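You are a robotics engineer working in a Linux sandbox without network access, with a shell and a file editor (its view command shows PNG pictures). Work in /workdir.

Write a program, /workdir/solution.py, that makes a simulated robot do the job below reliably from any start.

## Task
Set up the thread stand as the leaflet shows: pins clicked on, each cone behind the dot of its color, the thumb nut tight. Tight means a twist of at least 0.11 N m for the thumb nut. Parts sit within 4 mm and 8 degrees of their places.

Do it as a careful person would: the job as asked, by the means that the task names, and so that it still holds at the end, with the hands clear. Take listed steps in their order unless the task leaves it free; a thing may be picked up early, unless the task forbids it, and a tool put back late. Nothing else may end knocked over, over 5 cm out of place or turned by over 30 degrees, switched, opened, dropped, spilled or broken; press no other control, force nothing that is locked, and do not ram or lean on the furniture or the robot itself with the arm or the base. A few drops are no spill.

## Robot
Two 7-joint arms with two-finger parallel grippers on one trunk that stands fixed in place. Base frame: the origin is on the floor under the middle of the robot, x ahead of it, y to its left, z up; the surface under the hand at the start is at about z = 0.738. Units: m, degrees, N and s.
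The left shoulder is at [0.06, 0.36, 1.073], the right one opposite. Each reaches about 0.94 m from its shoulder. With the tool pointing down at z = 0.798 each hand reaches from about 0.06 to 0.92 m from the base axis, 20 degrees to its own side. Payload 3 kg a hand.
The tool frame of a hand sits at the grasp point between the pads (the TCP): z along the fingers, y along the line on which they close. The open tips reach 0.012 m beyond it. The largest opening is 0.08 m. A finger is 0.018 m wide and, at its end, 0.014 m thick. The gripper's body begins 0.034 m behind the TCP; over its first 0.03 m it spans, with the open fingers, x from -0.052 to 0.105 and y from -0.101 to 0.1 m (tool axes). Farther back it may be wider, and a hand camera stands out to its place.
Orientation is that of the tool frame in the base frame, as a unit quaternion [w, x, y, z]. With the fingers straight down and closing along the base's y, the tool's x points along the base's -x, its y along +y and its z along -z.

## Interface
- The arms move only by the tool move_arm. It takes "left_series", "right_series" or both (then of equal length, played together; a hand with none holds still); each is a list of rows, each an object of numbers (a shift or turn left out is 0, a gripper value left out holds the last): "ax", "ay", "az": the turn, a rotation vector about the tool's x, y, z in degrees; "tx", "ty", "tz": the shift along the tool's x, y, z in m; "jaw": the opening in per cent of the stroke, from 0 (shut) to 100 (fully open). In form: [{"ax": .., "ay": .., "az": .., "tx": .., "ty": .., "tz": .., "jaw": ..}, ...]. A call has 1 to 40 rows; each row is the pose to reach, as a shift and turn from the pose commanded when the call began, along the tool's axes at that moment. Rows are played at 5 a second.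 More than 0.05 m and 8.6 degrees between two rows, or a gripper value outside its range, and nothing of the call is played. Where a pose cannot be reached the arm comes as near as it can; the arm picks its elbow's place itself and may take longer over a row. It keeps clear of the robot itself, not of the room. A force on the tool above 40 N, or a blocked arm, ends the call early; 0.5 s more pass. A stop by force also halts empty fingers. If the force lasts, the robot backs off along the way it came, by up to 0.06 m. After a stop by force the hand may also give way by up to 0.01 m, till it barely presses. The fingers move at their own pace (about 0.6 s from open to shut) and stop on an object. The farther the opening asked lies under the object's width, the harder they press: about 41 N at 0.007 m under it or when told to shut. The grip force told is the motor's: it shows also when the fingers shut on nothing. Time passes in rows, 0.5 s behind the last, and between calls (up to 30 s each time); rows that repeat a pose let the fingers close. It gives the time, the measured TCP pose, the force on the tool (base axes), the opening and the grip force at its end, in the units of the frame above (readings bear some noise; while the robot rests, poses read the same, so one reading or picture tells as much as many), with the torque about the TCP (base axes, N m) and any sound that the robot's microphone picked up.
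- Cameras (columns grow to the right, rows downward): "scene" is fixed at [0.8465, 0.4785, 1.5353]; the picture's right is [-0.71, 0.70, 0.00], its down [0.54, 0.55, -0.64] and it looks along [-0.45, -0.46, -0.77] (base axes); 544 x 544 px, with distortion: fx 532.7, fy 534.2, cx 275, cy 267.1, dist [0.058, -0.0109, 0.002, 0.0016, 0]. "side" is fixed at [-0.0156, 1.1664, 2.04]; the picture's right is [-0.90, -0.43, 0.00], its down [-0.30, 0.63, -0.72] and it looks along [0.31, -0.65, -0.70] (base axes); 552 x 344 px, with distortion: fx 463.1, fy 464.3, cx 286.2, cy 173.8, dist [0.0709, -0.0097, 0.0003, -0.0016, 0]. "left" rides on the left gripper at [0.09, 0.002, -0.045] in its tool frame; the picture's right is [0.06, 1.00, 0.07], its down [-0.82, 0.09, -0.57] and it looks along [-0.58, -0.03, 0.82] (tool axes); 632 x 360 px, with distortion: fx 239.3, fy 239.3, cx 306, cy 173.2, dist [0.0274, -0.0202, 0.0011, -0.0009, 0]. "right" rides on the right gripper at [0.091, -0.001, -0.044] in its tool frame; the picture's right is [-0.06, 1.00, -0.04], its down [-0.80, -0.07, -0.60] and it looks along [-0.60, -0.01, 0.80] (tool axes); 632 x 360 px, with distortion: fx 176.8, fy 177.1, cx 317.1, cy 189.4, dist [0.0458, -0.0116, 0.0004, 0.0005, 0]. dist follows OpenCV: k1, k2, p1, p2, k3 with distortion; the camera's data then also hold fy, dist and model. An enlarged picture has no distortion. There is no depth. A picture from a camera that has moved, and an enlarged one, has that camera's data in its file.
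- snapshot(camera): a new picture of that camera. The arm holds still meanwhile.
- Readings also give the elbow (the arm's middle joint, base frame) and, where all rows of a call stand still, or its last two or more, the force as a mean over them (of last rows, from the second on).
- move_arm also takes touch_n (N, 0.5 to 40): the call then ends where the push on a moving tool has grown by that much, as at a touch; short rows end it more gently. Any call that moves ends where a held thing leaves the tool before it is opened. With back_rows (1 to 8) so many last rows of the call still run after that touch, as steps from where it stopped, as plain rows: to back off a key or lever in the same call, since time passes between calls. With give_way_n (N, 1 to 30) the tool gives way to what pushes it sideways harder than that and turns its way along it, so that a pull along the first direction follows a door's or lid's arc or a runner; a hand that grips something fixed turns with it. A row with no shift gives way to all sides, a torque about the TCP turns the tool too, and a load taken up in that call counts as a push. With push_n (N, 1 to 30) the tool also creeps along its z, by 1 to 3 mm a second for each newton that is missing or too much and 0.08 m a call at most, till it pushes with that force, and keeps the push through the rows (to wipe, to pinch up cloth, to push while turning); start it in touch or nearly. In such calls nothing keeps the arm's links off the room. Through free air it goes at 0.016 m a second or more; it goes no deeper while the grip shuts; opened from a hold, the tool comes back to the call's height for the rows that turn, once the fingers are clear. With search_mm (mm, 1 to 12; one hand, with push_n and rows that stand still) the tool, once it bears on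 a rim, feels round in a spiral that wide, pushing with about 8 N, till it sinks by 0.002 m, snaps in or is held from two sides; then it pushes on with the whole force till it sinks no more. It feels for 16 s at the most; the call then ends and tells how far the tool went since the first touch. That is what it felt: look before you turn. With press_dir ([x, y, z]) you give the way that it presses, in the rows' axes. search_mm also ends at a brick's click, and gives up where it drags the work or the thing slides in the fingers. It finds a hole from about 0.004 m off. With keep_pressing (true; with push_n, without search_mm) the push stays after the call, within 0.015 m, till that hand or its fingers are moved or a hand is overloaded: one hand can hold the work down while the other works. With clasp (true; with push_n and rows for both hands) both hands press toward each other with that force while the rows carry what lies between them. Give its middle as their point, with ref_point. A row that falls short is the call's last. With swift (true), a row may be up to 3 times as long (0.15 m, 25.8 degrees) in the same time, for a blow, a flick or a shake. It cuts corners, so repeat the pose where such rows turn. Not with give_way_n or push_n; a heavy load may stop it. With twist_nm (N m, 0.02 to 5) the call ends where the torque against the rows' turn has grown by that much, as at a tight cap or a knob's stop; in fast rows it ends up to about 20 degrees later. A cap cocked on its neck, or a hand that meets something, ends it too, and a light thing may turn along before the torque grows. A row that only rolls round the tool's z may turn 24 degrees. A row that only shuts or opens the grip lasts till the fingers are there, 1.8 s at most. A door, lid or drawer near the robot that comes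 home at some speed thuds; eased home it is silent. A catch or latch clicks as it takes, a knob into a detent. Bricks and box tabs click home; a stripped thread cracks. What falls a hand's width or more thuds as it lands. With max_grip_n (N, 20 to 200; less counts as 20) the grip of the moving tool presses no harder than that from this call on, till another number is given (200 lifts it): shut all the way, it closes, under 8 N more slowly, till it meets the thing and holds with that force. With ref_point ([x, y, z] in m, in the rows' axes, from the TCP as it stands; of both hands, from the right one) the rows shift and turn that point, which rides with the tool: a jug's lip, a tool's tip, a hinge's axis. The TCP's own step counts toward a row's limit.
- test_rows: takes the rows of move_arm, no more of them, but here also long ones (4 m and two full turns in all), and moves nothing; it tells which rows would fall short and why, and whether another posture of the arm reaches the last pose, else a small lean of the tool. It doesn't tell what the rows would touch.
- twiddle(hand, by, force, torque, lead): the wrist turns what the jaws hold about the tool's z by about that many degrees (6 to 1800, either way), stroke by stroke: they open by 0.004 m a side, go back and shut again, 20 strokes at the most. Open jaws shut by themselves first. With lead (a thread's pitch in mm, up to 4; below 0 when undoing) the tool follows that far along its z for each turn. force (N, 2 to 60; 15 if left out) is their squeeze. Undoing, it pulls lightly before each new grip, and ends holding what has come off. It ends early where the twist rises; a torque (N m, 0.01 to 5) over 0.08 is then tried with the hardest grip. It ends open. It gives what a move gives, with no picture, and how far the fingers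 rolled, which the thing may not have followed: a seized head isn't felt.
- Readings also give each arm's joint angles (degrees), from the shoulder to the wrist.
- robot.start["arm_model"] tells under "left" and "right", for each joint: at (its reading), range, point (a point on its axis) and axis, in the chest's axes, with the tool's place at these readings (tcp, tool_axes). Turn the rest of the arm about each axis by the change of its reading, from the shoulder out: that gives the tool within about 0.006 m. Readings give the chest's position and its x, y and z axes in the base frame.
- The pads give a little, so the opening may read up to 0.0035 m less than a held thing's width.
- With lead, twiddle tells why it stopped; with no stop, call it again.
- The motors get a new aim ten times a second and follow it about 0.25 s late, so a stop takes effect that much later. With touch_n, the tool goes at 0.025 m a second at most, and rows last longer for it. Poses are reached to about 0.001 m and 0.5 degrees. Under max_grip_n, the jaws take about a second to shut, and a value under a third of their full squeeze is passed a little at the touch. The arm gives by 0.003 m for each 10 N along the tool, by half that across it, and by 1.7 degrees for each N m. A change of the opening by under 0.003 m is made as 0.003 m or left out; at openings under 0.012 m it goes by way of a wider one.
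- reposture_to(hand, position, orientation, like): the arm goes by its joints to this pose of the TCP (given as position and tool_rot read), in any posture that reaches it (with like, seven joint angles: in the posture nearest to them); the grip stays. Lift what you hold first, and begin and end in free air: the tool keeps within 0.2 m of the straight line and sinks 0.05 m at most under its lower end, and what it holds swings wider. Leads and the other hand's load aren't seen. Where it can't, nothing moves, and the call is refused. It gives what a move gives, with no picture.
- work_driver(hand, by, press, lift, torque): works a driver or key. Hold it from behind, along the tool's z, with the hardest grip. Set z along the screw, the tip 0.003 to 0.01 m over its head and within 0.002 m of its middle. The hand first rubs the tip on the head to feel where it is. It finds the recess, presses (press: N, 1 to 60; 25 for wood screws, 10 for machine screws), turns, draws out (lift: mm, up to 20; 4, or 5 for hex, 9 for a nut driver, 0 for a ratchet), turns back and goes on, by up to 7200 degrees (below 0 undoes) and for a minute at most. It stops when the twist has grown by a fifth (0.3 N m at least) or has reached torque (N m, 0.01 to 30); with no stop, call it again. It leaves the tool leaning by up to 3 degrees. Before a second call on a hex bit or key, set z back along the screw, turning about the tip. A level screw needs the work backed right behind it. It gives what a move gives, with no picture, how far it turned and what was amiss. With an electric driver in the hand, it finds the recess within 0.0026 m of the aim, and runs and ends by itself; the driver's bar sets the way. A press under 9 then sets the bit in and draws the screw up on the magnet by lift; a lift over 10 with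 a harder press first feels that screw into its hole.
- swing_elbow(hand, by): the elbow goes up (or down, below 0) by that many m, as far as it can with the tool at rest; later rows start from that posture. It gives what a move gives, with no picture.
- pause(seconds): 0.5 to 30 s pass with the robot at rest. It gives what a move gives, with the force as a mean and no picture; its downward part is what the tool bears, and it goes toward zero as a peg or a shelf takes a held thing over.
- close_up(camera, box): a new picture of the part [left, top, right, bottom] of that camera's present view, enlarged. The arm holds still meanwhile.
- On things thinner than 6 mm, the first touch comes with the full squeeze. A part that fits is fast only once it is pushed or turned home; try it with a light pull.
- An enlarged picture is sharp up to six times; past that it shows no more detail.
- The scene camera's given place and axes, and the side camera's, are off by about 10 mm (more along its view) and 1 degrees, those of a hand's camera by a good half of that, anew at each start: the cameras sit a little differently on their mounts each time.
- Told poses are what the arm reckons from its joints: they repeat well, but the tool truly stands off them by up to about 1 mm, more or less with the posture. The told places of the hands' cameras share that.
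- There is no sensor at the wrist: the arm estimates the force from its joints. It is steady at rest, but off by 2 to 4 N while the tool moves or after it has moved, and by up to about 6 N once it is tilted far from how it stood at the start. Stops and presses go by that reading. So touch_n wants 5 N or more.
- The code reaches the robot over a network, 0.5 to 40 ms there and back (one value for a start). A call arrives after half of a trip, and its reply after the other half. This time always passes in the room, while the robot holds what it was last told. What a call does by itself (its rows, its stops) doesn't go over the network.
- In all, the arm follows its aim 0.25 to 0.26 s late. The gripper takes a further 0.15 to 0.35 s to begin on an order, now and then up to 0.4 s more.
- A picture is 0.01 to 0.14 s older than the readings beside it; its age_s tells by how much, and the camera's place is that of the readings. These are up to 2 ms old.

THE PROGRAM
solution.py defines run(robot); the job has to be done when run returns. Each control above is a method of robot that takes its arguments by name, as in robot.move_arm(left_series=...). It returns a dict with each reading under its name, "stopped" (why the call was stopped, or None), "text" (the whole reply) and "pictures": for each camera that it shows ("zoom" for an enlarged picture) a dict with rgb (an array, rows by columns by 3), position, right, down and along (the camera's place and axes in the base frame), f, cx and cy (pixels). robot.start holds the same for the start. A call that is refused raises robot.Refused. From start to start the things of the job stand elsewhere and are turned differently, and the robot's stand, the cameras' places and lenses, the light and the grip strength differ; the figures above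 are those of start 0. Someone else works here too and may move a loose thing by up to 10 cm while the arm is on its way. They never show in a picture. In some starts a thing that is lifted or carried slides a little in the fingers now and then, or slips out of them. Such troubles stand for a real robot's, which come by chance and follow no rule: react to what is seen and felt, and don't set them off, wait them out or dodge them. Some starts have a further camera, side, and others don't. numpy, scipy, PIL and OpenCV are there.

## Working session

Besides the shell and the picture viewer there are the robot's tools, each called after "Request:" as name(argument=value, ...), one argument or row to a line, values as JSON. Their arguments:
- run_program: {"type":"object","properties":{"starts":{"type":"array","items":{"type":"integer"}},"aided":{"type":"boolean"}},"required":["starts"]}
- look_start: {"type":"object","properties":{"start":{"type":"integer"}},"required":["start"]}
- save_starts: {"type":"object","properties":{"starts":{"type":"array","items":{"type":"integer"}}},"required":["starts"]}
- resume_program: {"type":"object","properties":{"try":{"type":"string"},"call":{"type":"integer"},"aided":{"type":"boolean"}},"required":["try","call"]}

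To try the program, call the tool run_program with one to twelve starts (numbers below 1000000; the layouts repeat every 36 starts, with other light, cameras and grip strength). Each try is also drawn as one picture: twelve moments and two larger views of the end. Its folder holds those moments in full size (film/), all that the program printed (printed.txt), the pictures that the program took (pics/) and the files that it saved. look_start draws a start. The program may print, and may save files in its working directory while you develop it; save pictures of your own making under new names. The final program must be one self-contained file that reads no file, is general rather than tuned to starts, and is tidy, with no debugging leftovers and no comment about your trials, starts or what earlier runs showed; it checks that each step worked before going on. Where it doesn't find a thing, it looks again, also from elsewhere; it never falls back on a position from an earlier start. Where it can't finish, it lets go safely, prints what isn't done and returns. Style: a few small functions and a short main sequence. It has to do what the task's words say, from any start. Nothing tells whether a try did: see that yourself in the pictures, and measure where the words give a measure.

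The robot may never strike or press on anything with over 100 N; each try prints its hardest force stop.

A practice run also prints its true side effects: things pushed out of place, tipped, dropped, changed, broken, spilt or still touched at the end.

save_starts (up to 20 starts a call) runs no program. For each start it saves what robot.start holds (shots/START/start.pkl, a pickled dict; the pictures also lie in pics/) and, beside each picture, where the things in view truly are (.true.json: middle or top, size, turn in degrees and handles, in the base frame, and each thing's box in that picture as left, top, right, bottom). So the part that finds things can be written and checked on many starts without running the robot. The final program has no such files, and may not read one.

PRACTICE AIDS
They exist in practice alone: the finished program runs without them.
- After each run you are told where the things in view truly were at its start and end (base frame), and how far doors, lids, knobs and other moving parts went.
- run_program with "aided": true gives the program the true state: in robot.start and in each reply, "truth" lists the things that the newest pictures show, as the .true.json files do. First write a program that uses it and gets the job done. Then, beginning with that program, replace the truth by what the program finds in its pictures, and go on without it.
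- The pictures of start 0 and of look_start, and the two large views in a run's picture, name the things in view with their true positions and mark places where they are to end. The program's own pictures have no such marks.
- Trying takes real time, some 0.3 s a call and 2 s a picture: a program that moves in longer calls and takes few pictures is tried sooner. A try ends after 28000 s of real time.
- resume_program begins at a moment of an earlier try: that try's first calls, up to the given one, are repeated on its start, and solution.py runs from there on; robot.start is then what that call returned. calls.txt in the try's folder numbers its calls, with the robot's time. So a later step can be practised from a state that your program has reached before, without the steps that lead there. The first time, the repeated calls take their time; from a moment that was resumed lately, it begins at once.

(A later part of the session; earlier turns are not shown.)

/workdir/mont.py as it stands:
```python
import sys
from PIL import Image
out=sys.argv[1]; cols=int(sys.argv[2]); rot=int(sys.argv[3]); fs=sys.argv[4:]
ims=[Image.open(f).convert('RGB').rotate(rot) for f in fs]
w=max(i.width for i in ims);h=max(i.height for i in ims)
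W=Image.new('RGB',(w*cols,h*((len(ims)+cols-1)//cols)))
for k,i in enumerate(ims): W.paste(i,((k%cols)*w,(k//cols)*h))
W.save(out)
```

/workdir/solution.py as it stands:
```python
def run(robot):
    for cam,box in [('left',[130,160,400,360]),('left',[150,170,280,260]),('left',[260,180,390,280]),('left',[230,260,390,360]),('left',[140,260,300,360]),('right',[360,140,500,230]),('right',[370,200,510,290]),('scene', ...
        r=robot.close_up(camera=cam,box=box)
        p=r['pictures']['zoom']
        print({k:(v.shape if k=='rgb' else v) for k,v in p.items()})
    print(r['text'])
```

View /workdir/pics/m1.png

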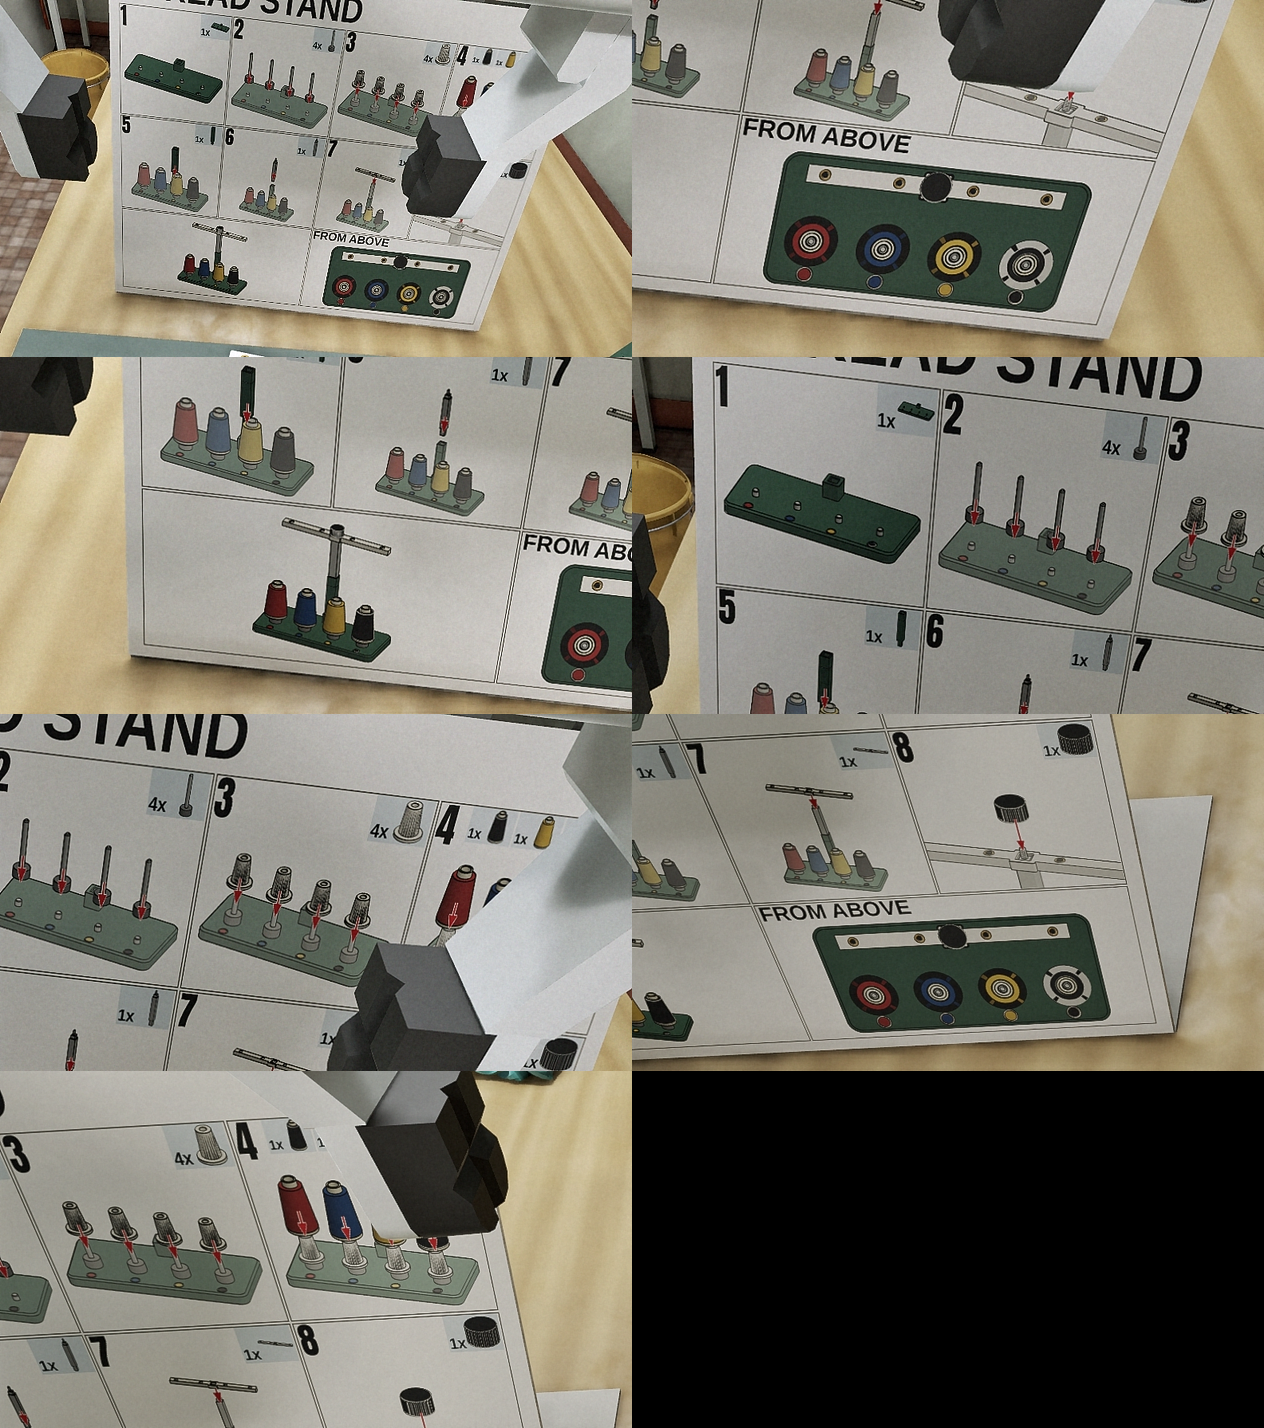

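View /workdir/pics/m2.png

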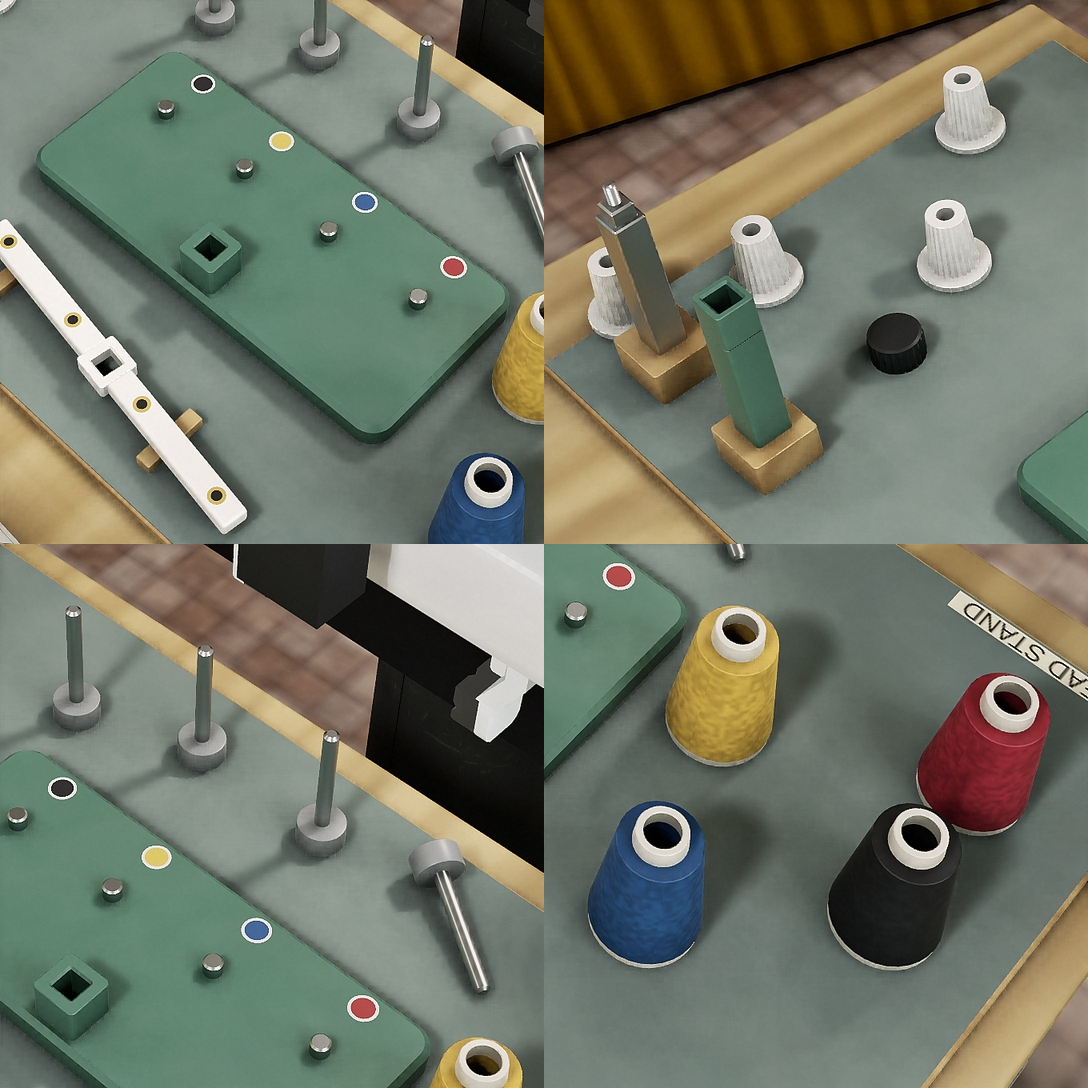

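View /workdir/runs/002_start0/film.png

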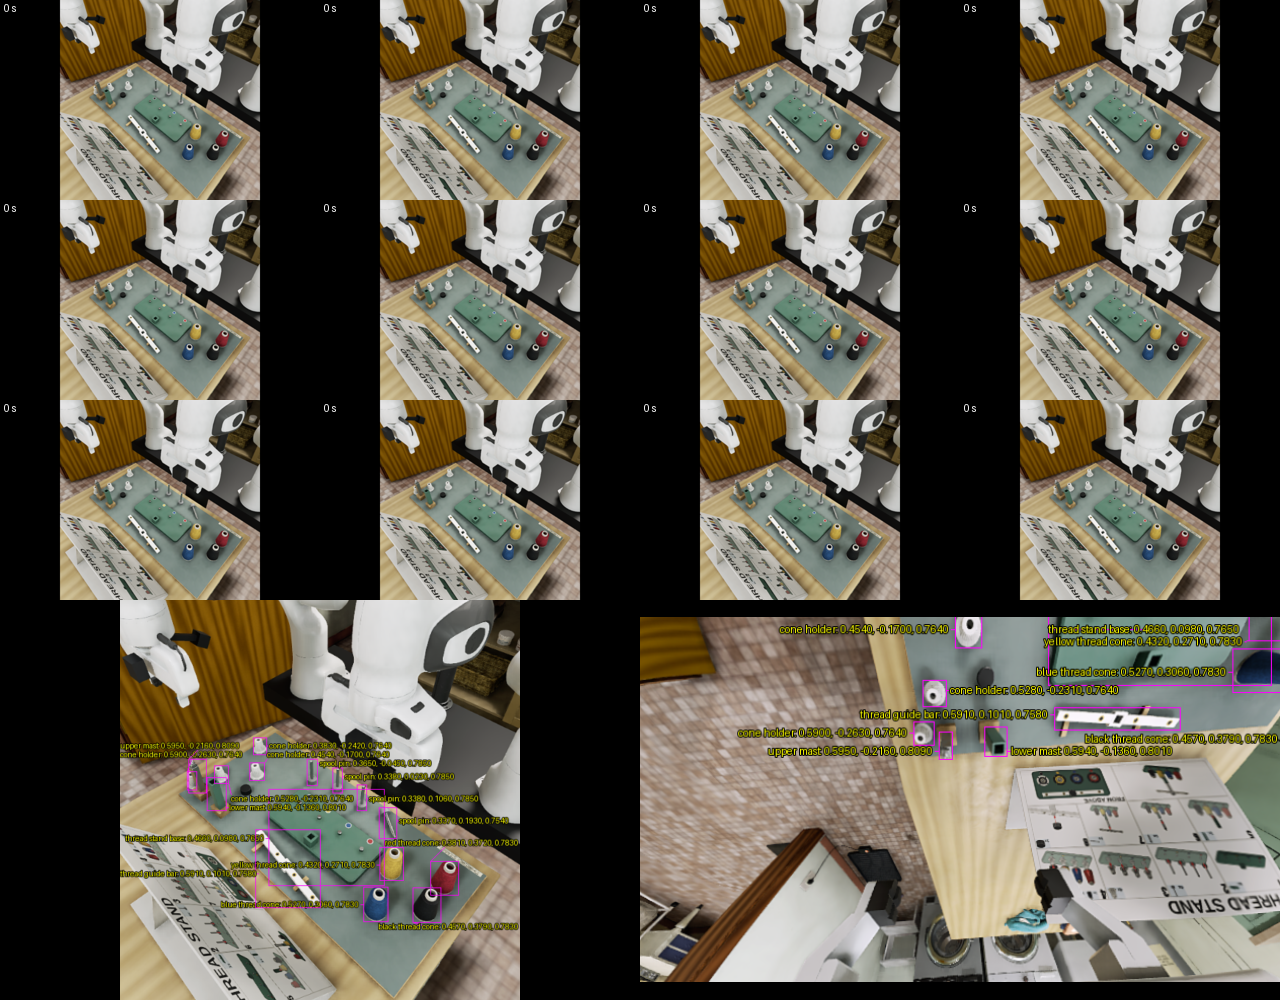

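```bash
cd /workdir; cat > tru.py <<'E'
import json,glob,pickle,numpy as np
def truth(s):
    T={}
    for f in glob.glob(f'shots/{s}/pics/*.true.json'):
        for t in json.load(open(f))['things']:
            T[(t['name'],tuple(t['centre']))]=t
    return list(T.values())
if __name__=='__main__':
    from collections import defaultdict
    D=defaultdict(list)
    for s in range(36):
        T=truth(s)
        d=pickle.load(open(f'shots/{s}/start.pkl','rb'))
        b=[t for t in T if 'base' in t['name']][0]
        print(s,len(T),list(d['pictures'])[3:],b['centre'],b['size'],b['yaw'],[(t['centre'][:2],t['yaw'],t['tilt']) for t in T if 'pin' in t['name'] and t['tilt']>5],[t['name'] for t in T if t['tilt']>5 and 'pin' not in t['name']])
        for t in T: D[t['name']].append(t['centre']+t['size']+[t['yaw']])
        D['L'].append(d['left_position']+d['left_tool_rot']);D['R'].append(d['right_position']+d['right_tool_rot']);D['chest'].append(d['chest position'])
    for k,v in D.items():
        v=np.array(v);print(k,len(v),v.min(0),v.max(0))
E
python3 tru.py
```

```text
0 16 ['side'] [0.466, 0.098, 0.765] [0.274, 0.124, 0.04] -89.0 [([0.337, 0.193], 57.0, 98)] []
1 16 ['side'] [0.443, 0.07, 0.763] [0.274, 0.124, 0.04] -80.0 [([0.292, 0.267], 140.0, 98)] []
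2 16 ['side'] [0.691, 0.023, 0.776] [0.274, 0.124, 0.04] -134.0 [([0.659, 0.182], 173.0, 98), ([0.493, -0.033], 152.0, 98)] []
3 16 ['side'] [0.655, -0.004, 0.766] [0.274, 0.124, 0.04] -136.0 [([0.477, 0.002], 16.0, 98)] ['cone holder']
4 16 ['side'] [0.707, 0.031, 0.76] [0.274, 0.124, 0.04] -130.0 [([0.716, 0.196], 41.0, 98), ([0.659, 0.138], 22.0, 98), ([0.606, 0.09], -82.0, 98), ([0.546, 0.034], 171.0, 98)] ['cone holder']
5 16 ['side'] [0.702, 0.133, 0.76] [0.274, 0.124, 0.04] -136.0 [([0.708, 0.303], -3.0, 98), ([0.639, 0.222], -51.0, 98), ([0.578, 0.14], -116.0, 98)] []
6 16 ['side'] [0.681, 0.013, 0.774] [0.274, 0.124, 0.04] -133.0 [([0.702, 0.226], -147.0, 98)] ['cone holder']
7 16 ['side'] [0.669, 0.035, 0.765] [0.274, 0.124, 0.04] -130.0 [([0.626, 0.175], 75.0, 98), ([0.596, 0.116], -62.0, 98), ([0.559, 0.07], -4.0, 98), ([0.447, -0.057], 159.0, 98)] []
8 16 ['side'] [0.609, 0.076, 0.769] [0.274, 0.124, 0.04] -131.0 [([0.572, 0.268], 42.0, 98), ([0.457, 0.12], 132.0, 99)] []
9 16 ['side'] [0.481, 0.533, 0.759] [0.274, 0.124, 0.04] -89.0 [([0.363, 0.676], 4.0, 98), ([0.362, 0.602], 137.0, 98), ([0.356, 0.495], -48.0, 98)] ['cone holder', 'cone holder']
10 16 ['side'] [0.518, 0.298, 0.766] [0.274, 0.124, 0.04] -108.0 [([0.403, 0.469], -126.0, 98), ([0.361, 0.258], -145.0, 98), ([0.356, 0.163], -176.0, 99)] []
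11 16 ['side'] [0.576, -0.025, 0.774] [0.274, 0.124, 0.04] 92.0 [([0.463, 0.223], 133.0, 98), ([0.475, 0.142], -30.0, 98), ([0.458, 0.066], -12.0, 98), ([0.446, -0.097], 4.0, 98)] []
12 16 ['side'] [0.723, -0.045, 0.777] [0.274, 0.124, 0.04] -103.0 [([0.611, 0.11], -47.0, 98), ([0.609, 0.014], -87.0, 98), ([0.59, -0.082], 126.0, 98), ([0.594, -0.184], -155.0, 98)] []
13 16 ['side'] [0.699, 0.11, 0.772] [0.274, 0.124, 0.04] -131.0 [([0.587, 0.16], 161.0, 98)] ['cone holder']
14 16 ['side'] [0.558, 0.114, 0.773] [0.274, 0.124, 0.04] -103.0 [([0.439, 0.263], 38.0, 98), ([0.449, 0.162], -89.0, 98), ([0.432, 0.098], 108.0, 98), ([0.452, -0.055], 37.0, 98)] []
15 16 ['side'] [0.562, 0.041, 0.776] [0.274, 0.124, 0.04] -67.0 [] []
16 16 ['side'] [0.633, -0.102, 0.771] [0.274, 0.124, 0.04] -145.0 [([0.67, 0.085], 41.0, 98), ([0.523, -0.015], 171.0, 98), ([0.459, -0.065], 106.0, 98)] []
17 16 ['side'] [0.702, 0.091, 0.762] [0.274, 0.124, 0.04] -136.0 [([0.619, 0.25], -72.0, 98), ([0.545, 0.127], 132.0, 98), ([0.509, 0.068], -173.0, 98)] ['cone holder']
18 16 ['side'] [0.669, 0.091, 0.763] [0.274, 0.124, 0.04] -103.0 [([0.577, 0.258], -22.0, 98), ([0.56, 0.127], 36.0, 98)] []
19 16 ['side'] [0.591, 0.372, 0.772] [0.274, 0.124, 0.04] -99.0 [([0.477, 0.564], -107.0, 98), ([0.453, 0.476], -100.0, 98), ([0.447, 0.43], 25.0, 98), ([0.418, 0.297], 144.0, 99)] []
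20 16 ['side'] [0.697, 0.008, 0.773] [0.274, 0.124, 0.04] -110.0 [([0.649, 0.204], 23.0, 98), ([0.602, 0.128], -49.0, 98), ([0.529, 0.038], 106.0, 98), ([0.461, -0.067], -131.0, 98)] ['cone holder', 'cone holder', 'cone holder']
21 16 ['side'] [0.686, -0.047, 0.766] [0.274, 0.124, 0.04] 57.0 [([0.704, 0.174], 136.0, 98), ([0.624, 0.055], -2.0, 98)] []
22 16 ['side'] [0.682, 0.095, 0.777] [0.274, 0.124, 0.04] -132.0 [([0.715, 0.332], 25.0, 98), ([0.669, 0.281], 19.0, 98)] ['cone holder']
23 16 ['side'] [0.68, -0.07, 0.773] [0.274, 0.124, 0.04] -136.0 [([0.73, 0.115], -42.0, 98), ([0.641, 0.064], -167.0, 98), ([0.498, -0.046], -165.0, 98)] []
24 16 ['side'] [0.652, -0.038, 0.762] [0.274, 0.124, 0.04] -133.0 [([0.703, 0.209], 48.0, 98), ([0.611, 0.101], -89.0, 98), ([0.58, 0.045], -39.0, 98)] ['cone holder']
25 16 ['side'] [0.713, 0.127, 0.774] [0.274, 0.124, 0.04] -128.0 [([0.702, 0.287], 155.0, 98), ([0.654, 0.256], 143.0, 98), ([0.58, 0.127], -44.0, 98), ([0.537, 0.088], 129.0, 98)] []
26 16 ['side'] [0.684, 0.111, 0.766] [0.274, 0.124, 0.04] -127.0 [([0.61, 0.268], 144.0, 99), ([0.544, 0.148], -113.0, 98), ([0.473, 0.014], -76.0, 98)] ['cone holder']
27 16 ['side'] [0.675, -0.07, 0.777] [0.274, 0.124, 0.04] -99.0 [([0.581, 0.129], 116.0, 98), ([0.568, -0.039], -39.0, 98)] ['cone holder']
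28 16 ['side'] [0.655, -0.111, 0.772] [0.274, 0.124, 0.04] -130.0 [([0.691, 0.107], 3.0, 98), ([0.555, -0.021], -147.0, 98)] ['cone holder']
29 16 ['side'] [0.64, -0.056, 0.76] [0.274, 0.124, 0.04] -131.0 [([0.668, 0.153], 21.0, 98), ([0.585, 0.04], -19.0, 98), ([0.508, -0.018], 144.0, 98), ([0.451, -0.093], -106.0, 98)] []
30 16 ['side'] [0.71, 0.074, 0.764] [0.274, 0.124, 0.04] -126.0 [([0.732, 0.302], -20.0, 98), ([0.593, 0.151], -49.0, 98)] []
31 16 ['side'] [0.653, -0.052, 0.774] [0.274, 0.124, 0.04] -143.0 [([0.449, -0.097], 170.0, 98)] []
32 16 ['side'] [0.647, 0.015, 0.758] [0.274, 0.124, 0.04] -134.0 [([0.734, 0.22], -54.0, 98)] []
33 16 ['side'] [0.655, 0.043, 0.767] [0.274, 0.124, 0.04] -123.0 [([0.538, 0.056], 4.0, 98), ([0.507, 0.015], -16.0, 98)] []
34 16 ['side'] [0.681, -0.002, 0.758] [0.274, 0.124, 0.04] -142.0 [([0.667, 0.205], 131.0, 98), ([0.62, 0.109], -87.0, 98), ([0.484, -0.053], 62.0, 98)] []
35 16 ['side'] [0.68, 0.03, 0.767] [0.274, 0.124, 0.04] -136.0 [([0.49, 0.011], -15.0, 98)] []
thread stand base 36 [ 4.43e-01 -1.11e-01  7.58e-01  2.74e-01  1.24e-01  4.00e-02 -1.45e+02] [7.23e-01 5.33e-01 7.77e-01 2.74e-01 1.24e-01 4.00e-02 9.20e+01]
cone holder 144 [ 2.90e-01 -4.18e-01  7.55e-01  3.70e-02  3.70e-02  3.80e-02 -1.80e+02] [8.09e-01 3.31e-01 7.76e-01 3.70e-02 3.70e-02 3.80e-02 1.80e+02]
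red thread cone 36 [ 3.22e-01 -7.00e-03  7.76e-01  4.70e-02  4.70e-02  7.70e-02 -1.62e+02] [9.44e-01 7.64e-01 7.95e-01 4.70e-02 4.70e-02 7.70e-02 1.54e+02]
blue thread cone 36 [ 3.50e-01 -3.90e-02  7.76e-01  4.70e-02  4.70e-02  7.70e-02 -1.56e+02] [9.15e-01 7.48e-01 7.95e-01 4.70e-02 4.70e-02 7.70e-02 1.77e+02]
yellow thread cone 36 [ 3.90e-01 -5.60e-02  7.76e-01  4.70e-02  4.70e-02  7.70e-02 -1.76e+02] [9.16e-01 8.61e-01 7.95e-01 4.70e-02 4.70e-02 7.70e-02 1.78e+02]
black thread cone 36 [ 3.68e-01  3.10e-02  7.76e-01  4.70e-02  4.70e-02  7.70e-02 -1.66e+02] [9.03e-01 8.39e-01 7.95e-01 4.70e-02 4.70e-02 7.70e-02 1.76e+02]
lower mast 36 [ 4.96e-01 -3.83e-01  7.94e-01  2.00e-02  2.00e-02  1.10e-01 -1.74e+02] [8.20e-01 3.35e-01 8.13e-01 2.00e-02 2.00e-02 1.10e-01 1.78e+02]
upper mast 36 [ 4.49e-01 -3.78e-01  8.02e-01  1.70e-02  1.70e-02  1.26e-01 -1.75e+02] [8.51e-01 2.56e-01 8.21e-01 1.70e-02 1.70e-02 1.26e-01 1.50e+02]
thread guide bar 36 [ 5.45e-01 -2.08e-01  7.50e-01  2.30e-01  2.30e-02  1.00e-02 -1.47e+02] [8.32e-01 5.28e-01 7.70e-01 2.30e-01 2.30e-02 1.00e-02 1.36e+02]
spool pin 144 [ 2.77e-01 -1.84e-01  7.47e-01  2.60e-02  2.60e-02  8.00e-02 -1.76e+02] [7.34e-01 6.76e-01 7.97e-01 2.60e-02 2.60e-02 8.00e-02 1.78e+02]
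L 36 [ 0.3842  0.1069  0.9918 -0.001  -0.002   1.     -0.003 ] [6.5410e-01 4.7280e-01 1.1074e+00 1.0000e-03 1.0000e-03 1.0000e+00
 1.0000e-03]
R 36 [ 0.407  -0.3603  0.9943 -0.001  -0.002   1.     -0.001 ] [6.690e-01 5.440e-02 1.106e+00 2.000e-03 1.000e-03 1.000e+00 0.000e+00]
chest 36 [-2.0000e-04 -2.0000e-04  1.0728e+00] [2.0000e-04 2.0000e-04 1.0732e+00]
```

```bash
cd /workdir; python3 -c "
from tru import *
for s in range(36):
    for t in truth(s):
        if 'holder' in t['name'] and t['tilt']>3: print(s,t)
"; python3 mont.py pics/m1.png 3 0 $(for s in 9 11 20 21 12 19; do echo shots/$s/pics/000_scene.png; done); python3 mont.py pics/m2.png 3 0 $(for s in 9 11 20 21 12 19 22 25 32; do echo shots/$s/pics/000_side.png; done)
```

```text
3 {'name': 'cone holder', 'centre': [0.541, -0.311, 0.762], 'size': [0.037, 0.037, 0.038], 'yaw': -123.0, 'tilt': 14, 'foot_top_z': [0.739, 0.785], 'box': [94, 150, 128, 166]}
4 {'name': 'cone holder', 'centre': [0.673, -0.273, 0.756], 'size': [0.037, 0.037, 0.038], 'yaw': 24.0, 'tilt': 14, 'foot_top_z': [0.732, 0.78], 'box': [33, 168, 78, 185]}
6 {'name': 'cone holder', 'centre': [0.48, -0.275, 0.77], 'size': [0.037, 0.037, 0.038], 'yaw': -55.0, 'tilt': 17, 'foot_top_z': [0.746, 0.795], 'box': [77, 110, 121, 129]}
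9 {'name': 'cone holder', 'centre': [0.368, 0.186, 0.755], 'size': [0.037, 0.037, 0.038], 'yaw': 149.0, 'tilt': 14, 'foot_top_z': [0.73, 0.779], 'box': [212, 132, 240, 151]}
9 {'name': 'cone holder', 'centre': [0.64, 0.199, 0.756], 'size': [0.037, 0.037, 0.038], 'yaw': -16.0, 'tilt': 18, 'foot_top_z': [0.73, 0.781], 'box': [257, 220, 273, 237]}
13 {'name': 'cone holder', 'centre': [0.59, -0.282, 0.768], 'size': [0.037, 0.037, 0.038], 'yaw': -143.0, 'tilt': 15, 'foot_top_z': [0.744, 0.792], 'box': [11, 130, 48, 145]}
17 {'name': 'cone holder', 'centre': [0.432, 0.027, 0.759], 'size': [0.037, 0.037, 0.038], 'yaw': 70.0, 'tilt': 17, 'foot_top_z': [0.734, 0.783], 'box': [83, 44, 127, 73]}
20 {'name': 'cone holder', 'centre': [0.582, -0.371, 0.769], 'size': [0.037, 0.037, 0.038], 'yaw': 142.0, 'tilt': 14, 'foot_top_z': [0.746, 0.792], 'box': [-73, 83, -50, 115]}
20 {'name': 'cone holder', 'centre': [0.374, -0.099, 0.769], 'size': [0.037, 0.037, 0.038], 'yaw': -154.0, 'tilt': 14, 'foot_top_z': [0.744, 0.793], 'box': [-11, -100, 49, -33]}
20 {'name': 'cone holder', 'centre': [0.657, -0.332, 0.769], 'size': [0.037, 0.037, 0.038], 'yaw': -180.0, 'tilt': 13, 'foot_top_z': [0.744, 0.793], 'box': [-49, 125, -11, 153]}
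22 {'name': 'cone holder', 'centre': [0.583, -0.239, 0.774], 'size': [0.037, 0.037, 0.038], 'yaw': -33.0, 'tilt': 18, 'foot_top_z': [0.749, 0.799], 'box': [109, 180, 134, 191]}
24 {'name': 'cone holder', 'centre': [0.384, -0.061, 0.758], 'size': [0.037, 0.037, 0.038], 'yaw': 167.0, 'tilt': 15, 'foot_top_z': [0.733, 0.783]}
26 {'name': 'cone holder', 'centre': [0.442, 0.082, 0.762], 'size': [0.037, 0.037, 0.038], 'yaw': -11.0, 'tilt': 14, 'foot_top_z': [0.738, 0.786], 'box': [87, 47, 134, 80]}
27 {'name': 'cone holder', 'centre': [0.506, -0.095, 0.773], 'size': [0.037, 0.037, 0.038], 'yaw': -75.0, 'tilt': 14, 'foot_top_z': [0.749, 0.797], 'box': [116, 61, 154, 85]}
28 {'name': 'cone holder', 'centre': [0.342, -0.113, 0.768], 'size': [0.037, 0.037, 0.038], 'yaw': -115.0, 'tilt': 15, 'foot_top_z': [0.744, 0.793]}
```

View /workdir/pics/m1.png

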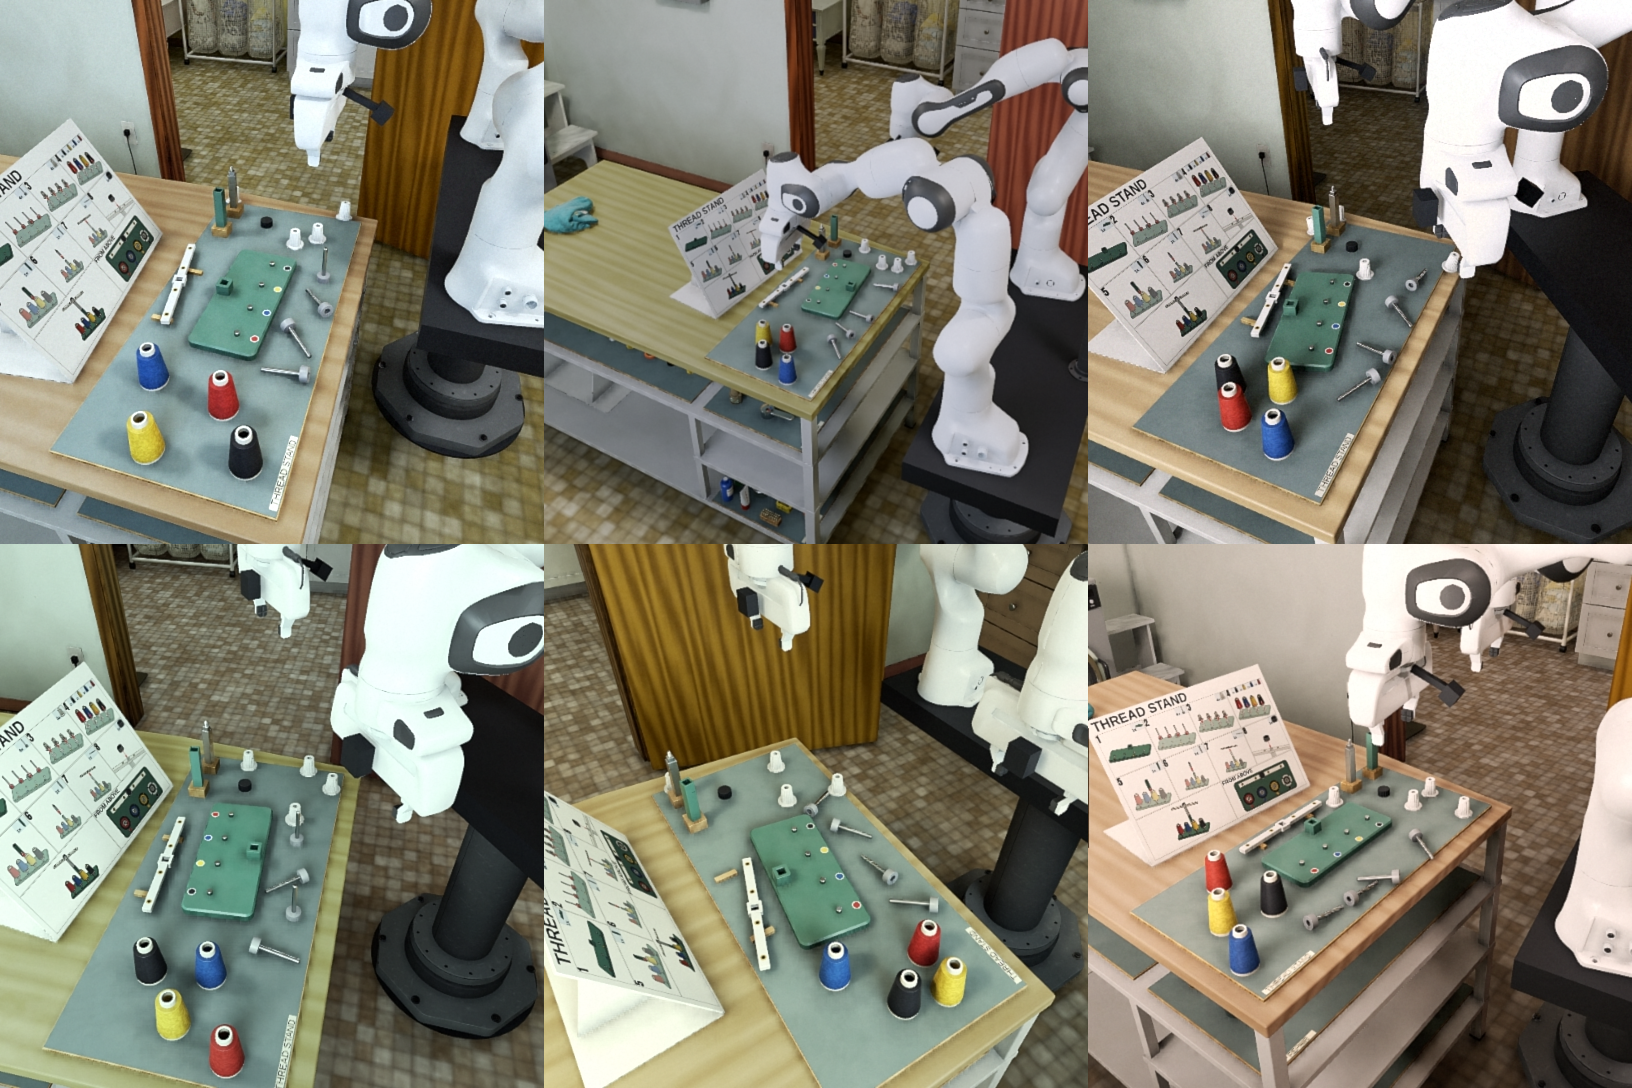

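View /workdir/pics/m2.png

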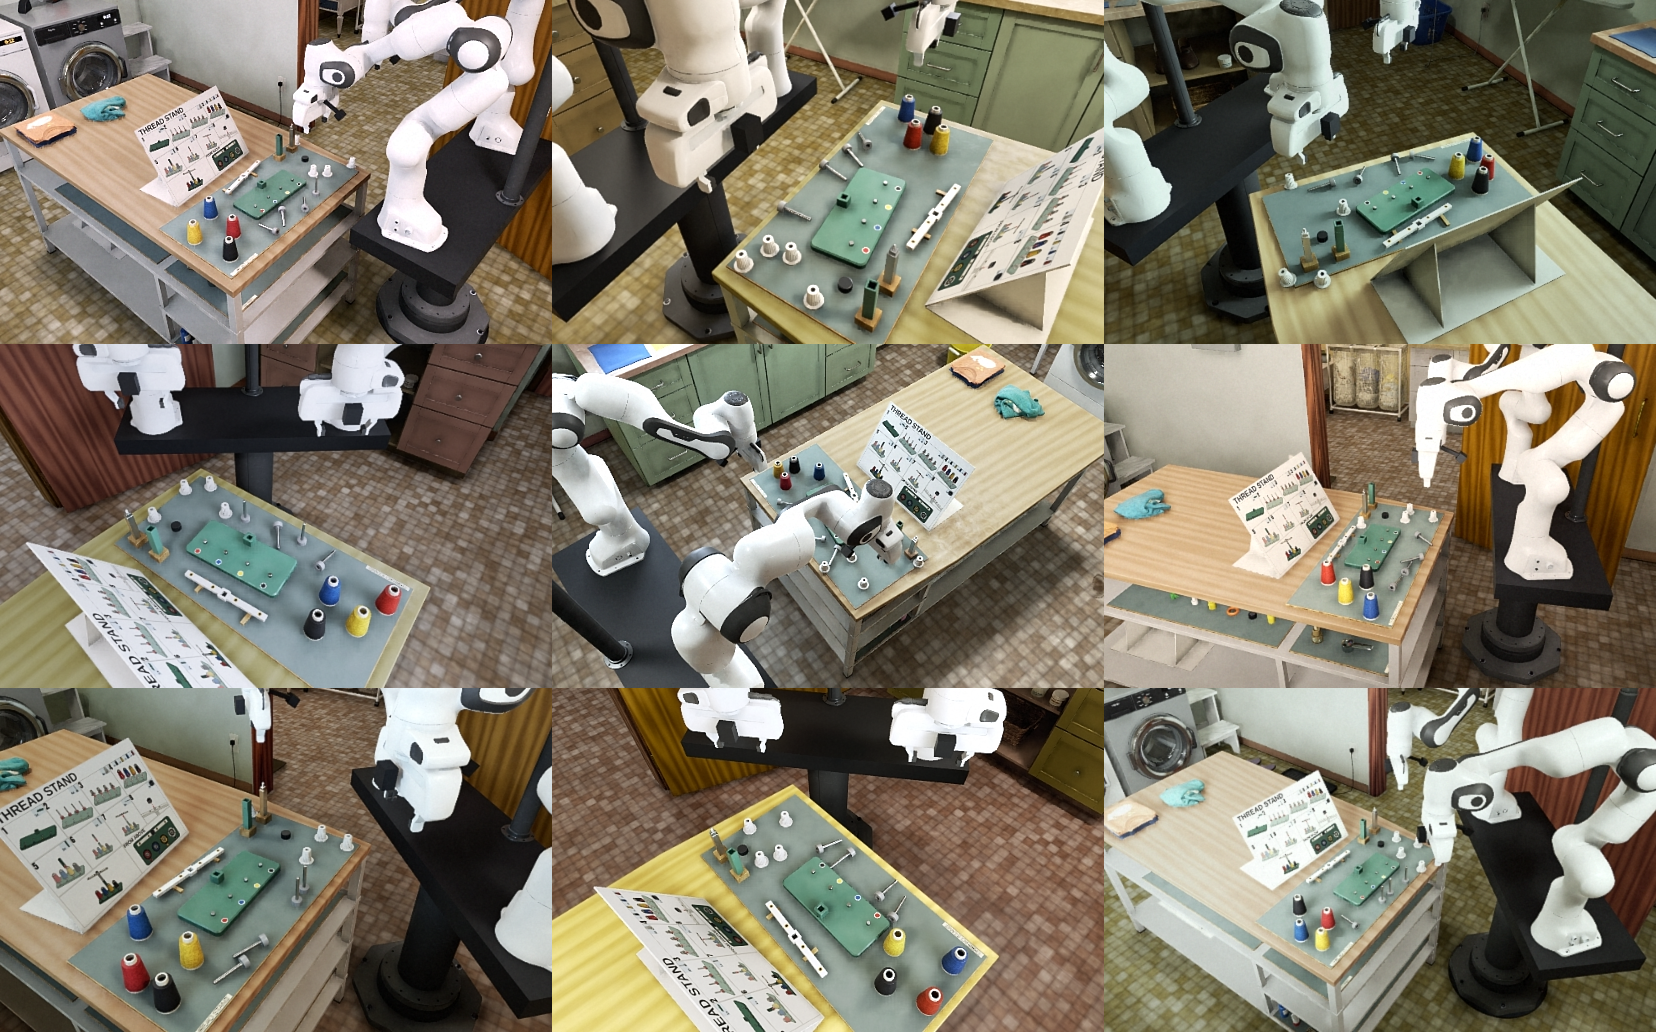

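```bash
cd /workdir; python3 -c "
from tru import *
S={'L':np.array([.06,.36]),'R':np.array([.06,-.36])}
for s in range(36):
    T=truth(s)
    b=[t for t in T if 'base' in t['name']][0]
    a=np.radians(b['yaw']);R=np.array([[np.cos(a),-np.sin(a)],[np.sin(a),np.cos(a)]])
    P=[b['centre'][:2]+R@[x,-.022] for x in (-.096,-.032,.032,.096)]+[b['centre'][:2]+R@[0,.038]]
    f=lambda p:'%d/%d'%tuple(round(100*np.linalg.norm(np.array(p[:2])-S[k])) for k in 'LR')
    g=lambda n:max(min(round(100*np.linalg.norm(np.array(t['centre'][:2])-S[k])) for k in 'LR') for t in T if n in t['name'])
    print(s,' '.join(map(f,P)),'| cone',g('thread cone'),'hold',g('holder'),'pin',g('pin'),'mast',[f(t['centre']) for t in T if 'mast' in t['name']],'bar',[(f(t['centre']),t['tilt']) for t in T if 'bar' in t['name']])
"
mkdir -p dev; cat > dev/base0.py <<'E'
import numpy as np, pickle, time
from scipy.spatial.transform import Rotation as Rot
def pose(p=(0,0,0),r=(0,0,0)):
    T=np.eye(4);T[:3,:3]=Rot.from_rotvec(r,degrees=True).as_matrix();T[:3,3]=p;return T
inv=np.linalg.inv
DOWN=pose(r=(0,180,0))
def down(p,yaw=0,tilt=0,roll=0):
    return pose(p,(0,0,yaw))@DOWN@pose(r=(0,tilt,0))@pose(r=(roll,0,0))
class Bot:
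    def __init__(s,robot):
        s.robot=robot;s.r=dict(robot.start);s.log=[]
    def call(s,name,**k):
        t=time.time();r=getattr(s.robot,name)(**k);s.r.update(r);s.dt=time.time()-t;return r
    def tool(s,h):
        T=np.eye(4);T[:3,:3]=Rot.from_quat(s.r[h+'_tool_rot'],scalar_first=True).as_matrix();T[:3,3]=s.r[h+'_position'];return T
    def rows(s,h,Ts,step=.03,turn=7,jaw=None,hold=0):
        T0=s.tool(h);A=np.eye(4);rows=[]
        for T in Ts:
            B=inv(T0)@T;rv=Rot.from_matrix(A[:3,:3].T@B[:3,:3]).as_rotvec(degrees=True);d=B[:3,3]-A[:3,3]
            n=int(max(np.linalg.norm(d)/step,np.linalg.norm(rv)/turn))+1
            for i in range(1,n+1):
                r=Rot.from_matrix(A[:3,:3]@Rot.from_rotvec(rv*i/n,degrees=True).as_matrix()).as_rotvec(degrees=True)
                row=dict(zip(['tx','ty','tz','ax','ay','az'],map(float,[*(A[:3,3]+d*i/n),*r])))
                if jaw is not None: row['jaw']=jaw
                rows.append(row)
            A=B
        return rows+[rows[-1]]*hold
    def go(s,h,*Ts,step=.03,turn=7,jaw=None,hold=0,**k):
        rows=s.rows(h,Ts,step,turn,jaw,hold)
        while len(rows)>40:
            s.call('move_arm',**{h+'_series':rows[:40]},**k);rows=s.rows(h,Ts[-1:],step,turn,jaw,hold)
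        r=s.call('move_arm',**{h+'_series':rows},**k)
        E=inv(Ts[-1])@s.tool(h)
        print(h[0],'t',r['time'],'n',len(rows),'p',r[h+'_position'],'err',np.round((s.tool(h)[:3,3]-Ts[-1][:3,3])*1e3,1),np.round(Rot.from_matrix(E[:3,:3]).as_rotvec(degrees=True),2),'F',r[h+'_contact_force'],'op',r[h+'_opening'],r[h+'_gripper_force'],r['stopped'] or '','%.1fs'%s.dt)
        return r
    def jaw(s,h,v,**k):
        r=s.call('move_arm',**{h+'_series':[{'jaw':v}]},**k);print('jaw',v,r['time'],r[h+'_opening'],r[h+'_gripper_force'],r[h+'_contact_force']);return r
    def snap(s,c):
        p=s.call('snapshot',camera=c)['pictures'][c];s.keep(c,p);return p
    def zoom(s,c,box):
        p=s.call('close_up',camera=c,box=[float(b) for b in box])['pictures']['zoom'];s.keep(c,p);return p
    def keep(s,c,p):
        s.log.append(dict(p,cam=c,read={k:v for k,v in s.r.items() if k not in('pictures','text','arm_model')}))
    def save(s):
        pickle.dump(s.log,open('log.pkl','wb'))
    def campose(s,c):
        p=s.robot.start['pictures'][c];C=np.eye(4);C[:3]=np.c_[p['right'],p['down'],p['along'],p['position']]
        if c in('left','right'):
            T=np.eye(4);T[:3,:3]=Rot.from_quat(s.robot.start[c+'_tool_rot'],scalar_first=True).as_matrix();T[:3,3]=s.robot.start[c+'_position']
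            C=s.tool(c)@inv(T)@C
        return C
    def at(s,c,P,half):
        p=s.robot.start['pictures'][c];q=(inv(s.campose(c))@[*P,1])[:3];H,W=p['rgb'].shape[:2]
        u=p['f']*q[0]/q[2]+p['cx'];v=p['f']*q[1]/q[2]+p['cy'];h=min(max(p['f']*half/q[2],H/12),H/2);w=h*W/H
        u=np.clip(u,w,W-w);v=np.clip(v,h,H-h)
        return s.zoom(c,[u-w,v-h,u+w,v+h])
E
cat > dev/e1.py <<'E'
def run(robot):
    b=Bot(robot)
    def look(h,P,yaw,tilt,d,half,roll=0):
        T=down(P,yaw,tilt,roll)@pose((-.09+d*np.sin(.45),0,.045-d*np.cos(.45)))
        r=b.go(h,T,hold=2);b.at(h,P,half);return r
    P=[.47,.1,.76]
    b.go('right',down([.4,-.4,1.1]))
    r=look('left',P,0,0,.3,.13);print(r['text'],list(r),list(r['pictures']))
    for yaw,tilt,d in [(-70,0,.3),(70,0,.3),(0,25,.3),(0,-25,.3),(-120,0,.25),(-40,-20,.25),(0,0,.22)]:
        look('left',P,yaw,tilt,d,.13)
        b.at('left',[.504,.099,.775],.03)
        b.at('left',[.43,.13,.76],.03)
    for yaw in (0,-90):
        look('left',[.432,.271,.785],yaw,-25,.25,.055)
        look('left',[.337,.193,.755],yaw,0,.22,.05)
        look('left',[.338,.106,.785],yaw-30,-20,.22,.05)
        look('left',[.591,.101,.76],yaw,-10,.22,.03);b.at('left',[.591,.101,.76],.11)
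    for yaw in (0,-45,-135):
        b.go('left',down([.5,.15,.93],yaw));b.at('scene',[.5,.15,.99],.15);b.at('side',[.5,.15,.99],.15)
    print(b.call('test_rows',left_series=[{'tx':.1},{'tx':.9}]))
    b.go('left',down([.4,.45,1.1]))
    for yaw,tilt,d in [(0,0,.3),(-50,0,.3),(70,0,.3),(45,25,.3),(45,-25,.3),(130,0,.25)]:
        look('right',P,yaw,tilt,d,.13)
    for yaw in (90,0):
        look('right',[.454,-.17,.764],yaw,-20,.22,.035)
        b.at('right',[.526,-.141,.75],.02)
        look('right',[.594,-.136,.8],yaw-20,-25,.27,.07)
        look('right',[.595,-.216,.81],yaw-20,-25,.27,.07)
        look('right',[.595,-.216,.86],yaw-20,-20,.15,.02)
        look('right',[.594,-.136,.85],yaw-20,-10,.15,.02)
    b.go('right',down([.4,-.4,1.1]))
    b.snap('scene');b.snap('side');b.at('scene',P,.2);b.at('side',P,.2)
    for j in (100,50,0):
        b.jaw('left',j);b.snap('left')
    b.save()
E
cat dev/base0.py dev/e1.py > solution.py
```

```text
0 42/67 45/62 48/57 53/53 52/64 | cone 47 hold 54 pin 44 mast ['73/58', '79/55'] bar [('59/70', 0)]
1 40/62 44/58 49/54 54/50 51/61 | cone 39 hold 51 pin 42 mast ['77/53', '70/55'] bar [('55/67', 0)]
2 73/83 70/76 69/70 67/64 75/75 | cone 85 hold 54 pin 62 mast ['85/54', '83/60'] bar [('82/78', 3)]
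3 71/78 69/72 67/66 66/59 73/70 | cone 89 hold 65 pin 64 mast ['78/51', '78/59'] bar [('82/79', 0)]
4 73/84 71/78 70/72 69/66 76/77 | cone 89 hold 62 pin 68 mast ['83/52', '82/59'] bar [('87/79', 3)]
5 71/90 68/84 65/78 62/71 72/81 | cone 82 hold 62 pin 65 mast ['77/64', '77/57'] bar [('80/84', 0)]
6 72/81 70/75 68/69 67/63 75/74 | cone 88 hold 51 pin 66 mast ['84/53', '83/59'] bar [('83/80', 0)]
7 70/81 68/75 66/69 66/63 73/74 | cone 82 hold 53 pin 60 mast ['82/60', '84/54'] bar [('81/75', 3)]
8 63/79 61/73 59/67 58/60 66/71 | cone 72 hold 51 pin 52 mast ['75/55', '77/49'] bar [('72/73', 0)]
9 48/107 45/101 42/95 41/89 49/100 | cone 67 hold 60 pin 44 mast ['56/89', '57/83'] bar [('59/105', 0)]
10 47/89 45/83 44/76 43/70 50/81 | cone 57 hold 56 pin 36 mast ['62/71', '65/66'] bar [('59/90', 0)]
11 72/59 68/62 64/65 61/69 61/58 | cone 60 hold 54 pin 49 mast ['88/64', '83/67'] bar [('73/77', 0)]
12 73/78 75/74 77/70 79/66 81/76 | cone 77 hold 75 pin 65 mast ['99/76', '104/75'] bar [('87/84', 3)]
13 70/88 68/82 66/76 64/69 72/80 | cone 86 hold 59 pin 60 mast ['78/63', '78/56'] bar [('79/80', 3)]
14 52/76 53/70 54/65 56/60 59/71 | cone 58 hold 63 pin 50 mast ['81/69', '86/67'] bar [('70/79', 0)]
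15 50/65 56/63 61/61 67/60 62/68 | cone 47 hold 68 pin 53 mast ['87/80', '94/82'] bar [('69/77', 0)]
16 75/72 72/66 71/59 69/53 77/64 | cone 89 hold 51 pin 67 mast ['83/46', '83/39'] bar [('85/65', 0)]
17 72/88 69/81 66/75 64/69 73/79 | cone 80 hold 55 pin 57 mast ['80/65', '81/61'] bar [('80/82', 0)]
18 63/82 64/77 65/72 67/67 70/78 | cone 71 hold 67 pin 59 mast ['86/71', '89/68'] bar [('79/82', 3)]
19 54/98 52/92 50/87 50/81 57/92 | cone 68 hold 62 pin 46 mast ['66/74', '64/80'] bar [('65/98', 0)]
20 70/80 70/75 71/70 73/65 77/76 | cone 82 hold 60 pin 61 mast ['84/60', '86/54'] bar [('83/77', 0)]
21 77/63 77/68 77/74 77/79 71/68 | cone 86 hold 54 pin 67 mast ['87/62', '88/56'] bar [('86/79', 0)]
22 69/86 67/80 65/73 63/67 71/78 | cone 85 hold 54 pin 66 mast ['74/59', '74/52'] bar [('80/81', 0)]
23 76/77 74/71 73/65 72/59 79/70 | cone 91 hold 48 pin 71 mast ['83/49', '83/42'] bar [('87/70', 0)]
24 71/76 70/70 69/64 68/58 75/69 | cone 84 hold 44 pin 66 mast ['85/49', '83/55'] bar [('84/73', 0)]
25 71/90 68/84 66/78 65/72 73/83 | cone 86 hold 62 pin 65 mast ['78/64', '78/58'] bar [('82/86', 0)]
26 68/87 66/81 64/75 63/68 71/79 | cone 82 hold 52 pin 57 mast ['79/63', '80/57'] bar [('79/83', 0)]
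27 69/72 72/68 75/64 78/61 78/71 | cone 78 hold 72 pin 60 mast ['98/73', '102/72'] bar [('88/80', 0)]
28 75/72 74/66 74/61 74/55 80/66 | cone 88 hold 55 pin 68 mast ['86/44', '85/50'] bar [('86/69', 0)]
29 71/74 70/68 69/62 69/56 75/67 | cone 82 hold 44 pin 64 mast ['85/54', '87/48'] bar [('84/71', 0)]
30 72/87 70/80 68/74 67/68 75/80 | cone 84 hold 61 pin 67 mast ['78/61', '78/54'] bar [('80/81', 0)]
31 74/76 71/70 69/63 68/57 76/68 | cone 89 hold 55 pin 64 mast ['85/45', '84/51'] bar [('84/70', 0)]
32 69/79 67/72 65/66 64/60 72/71 | cone 87 hold 51 pin 69 mast ['82/59', '82/53'] bar [('85/78', 0)]
33 67/80 66/74 65/68 65/62 71/73 | cone 81 hold 62 pin 61 mast ['80/60', '81/54'] bar [('80/78', 0)]
34 74/81 71/75 69/68 67/62 75/72 | cone 87 hold 60 pin 63 mast ['85/52', '83/58'] bar [('82/76', 0)]
35 72/82 69/76 67/70 66/63 74/74 | cone 88 hold 57 pin 64 mast ['79/57', '79/50'] bar [('83/77', 0)]
```

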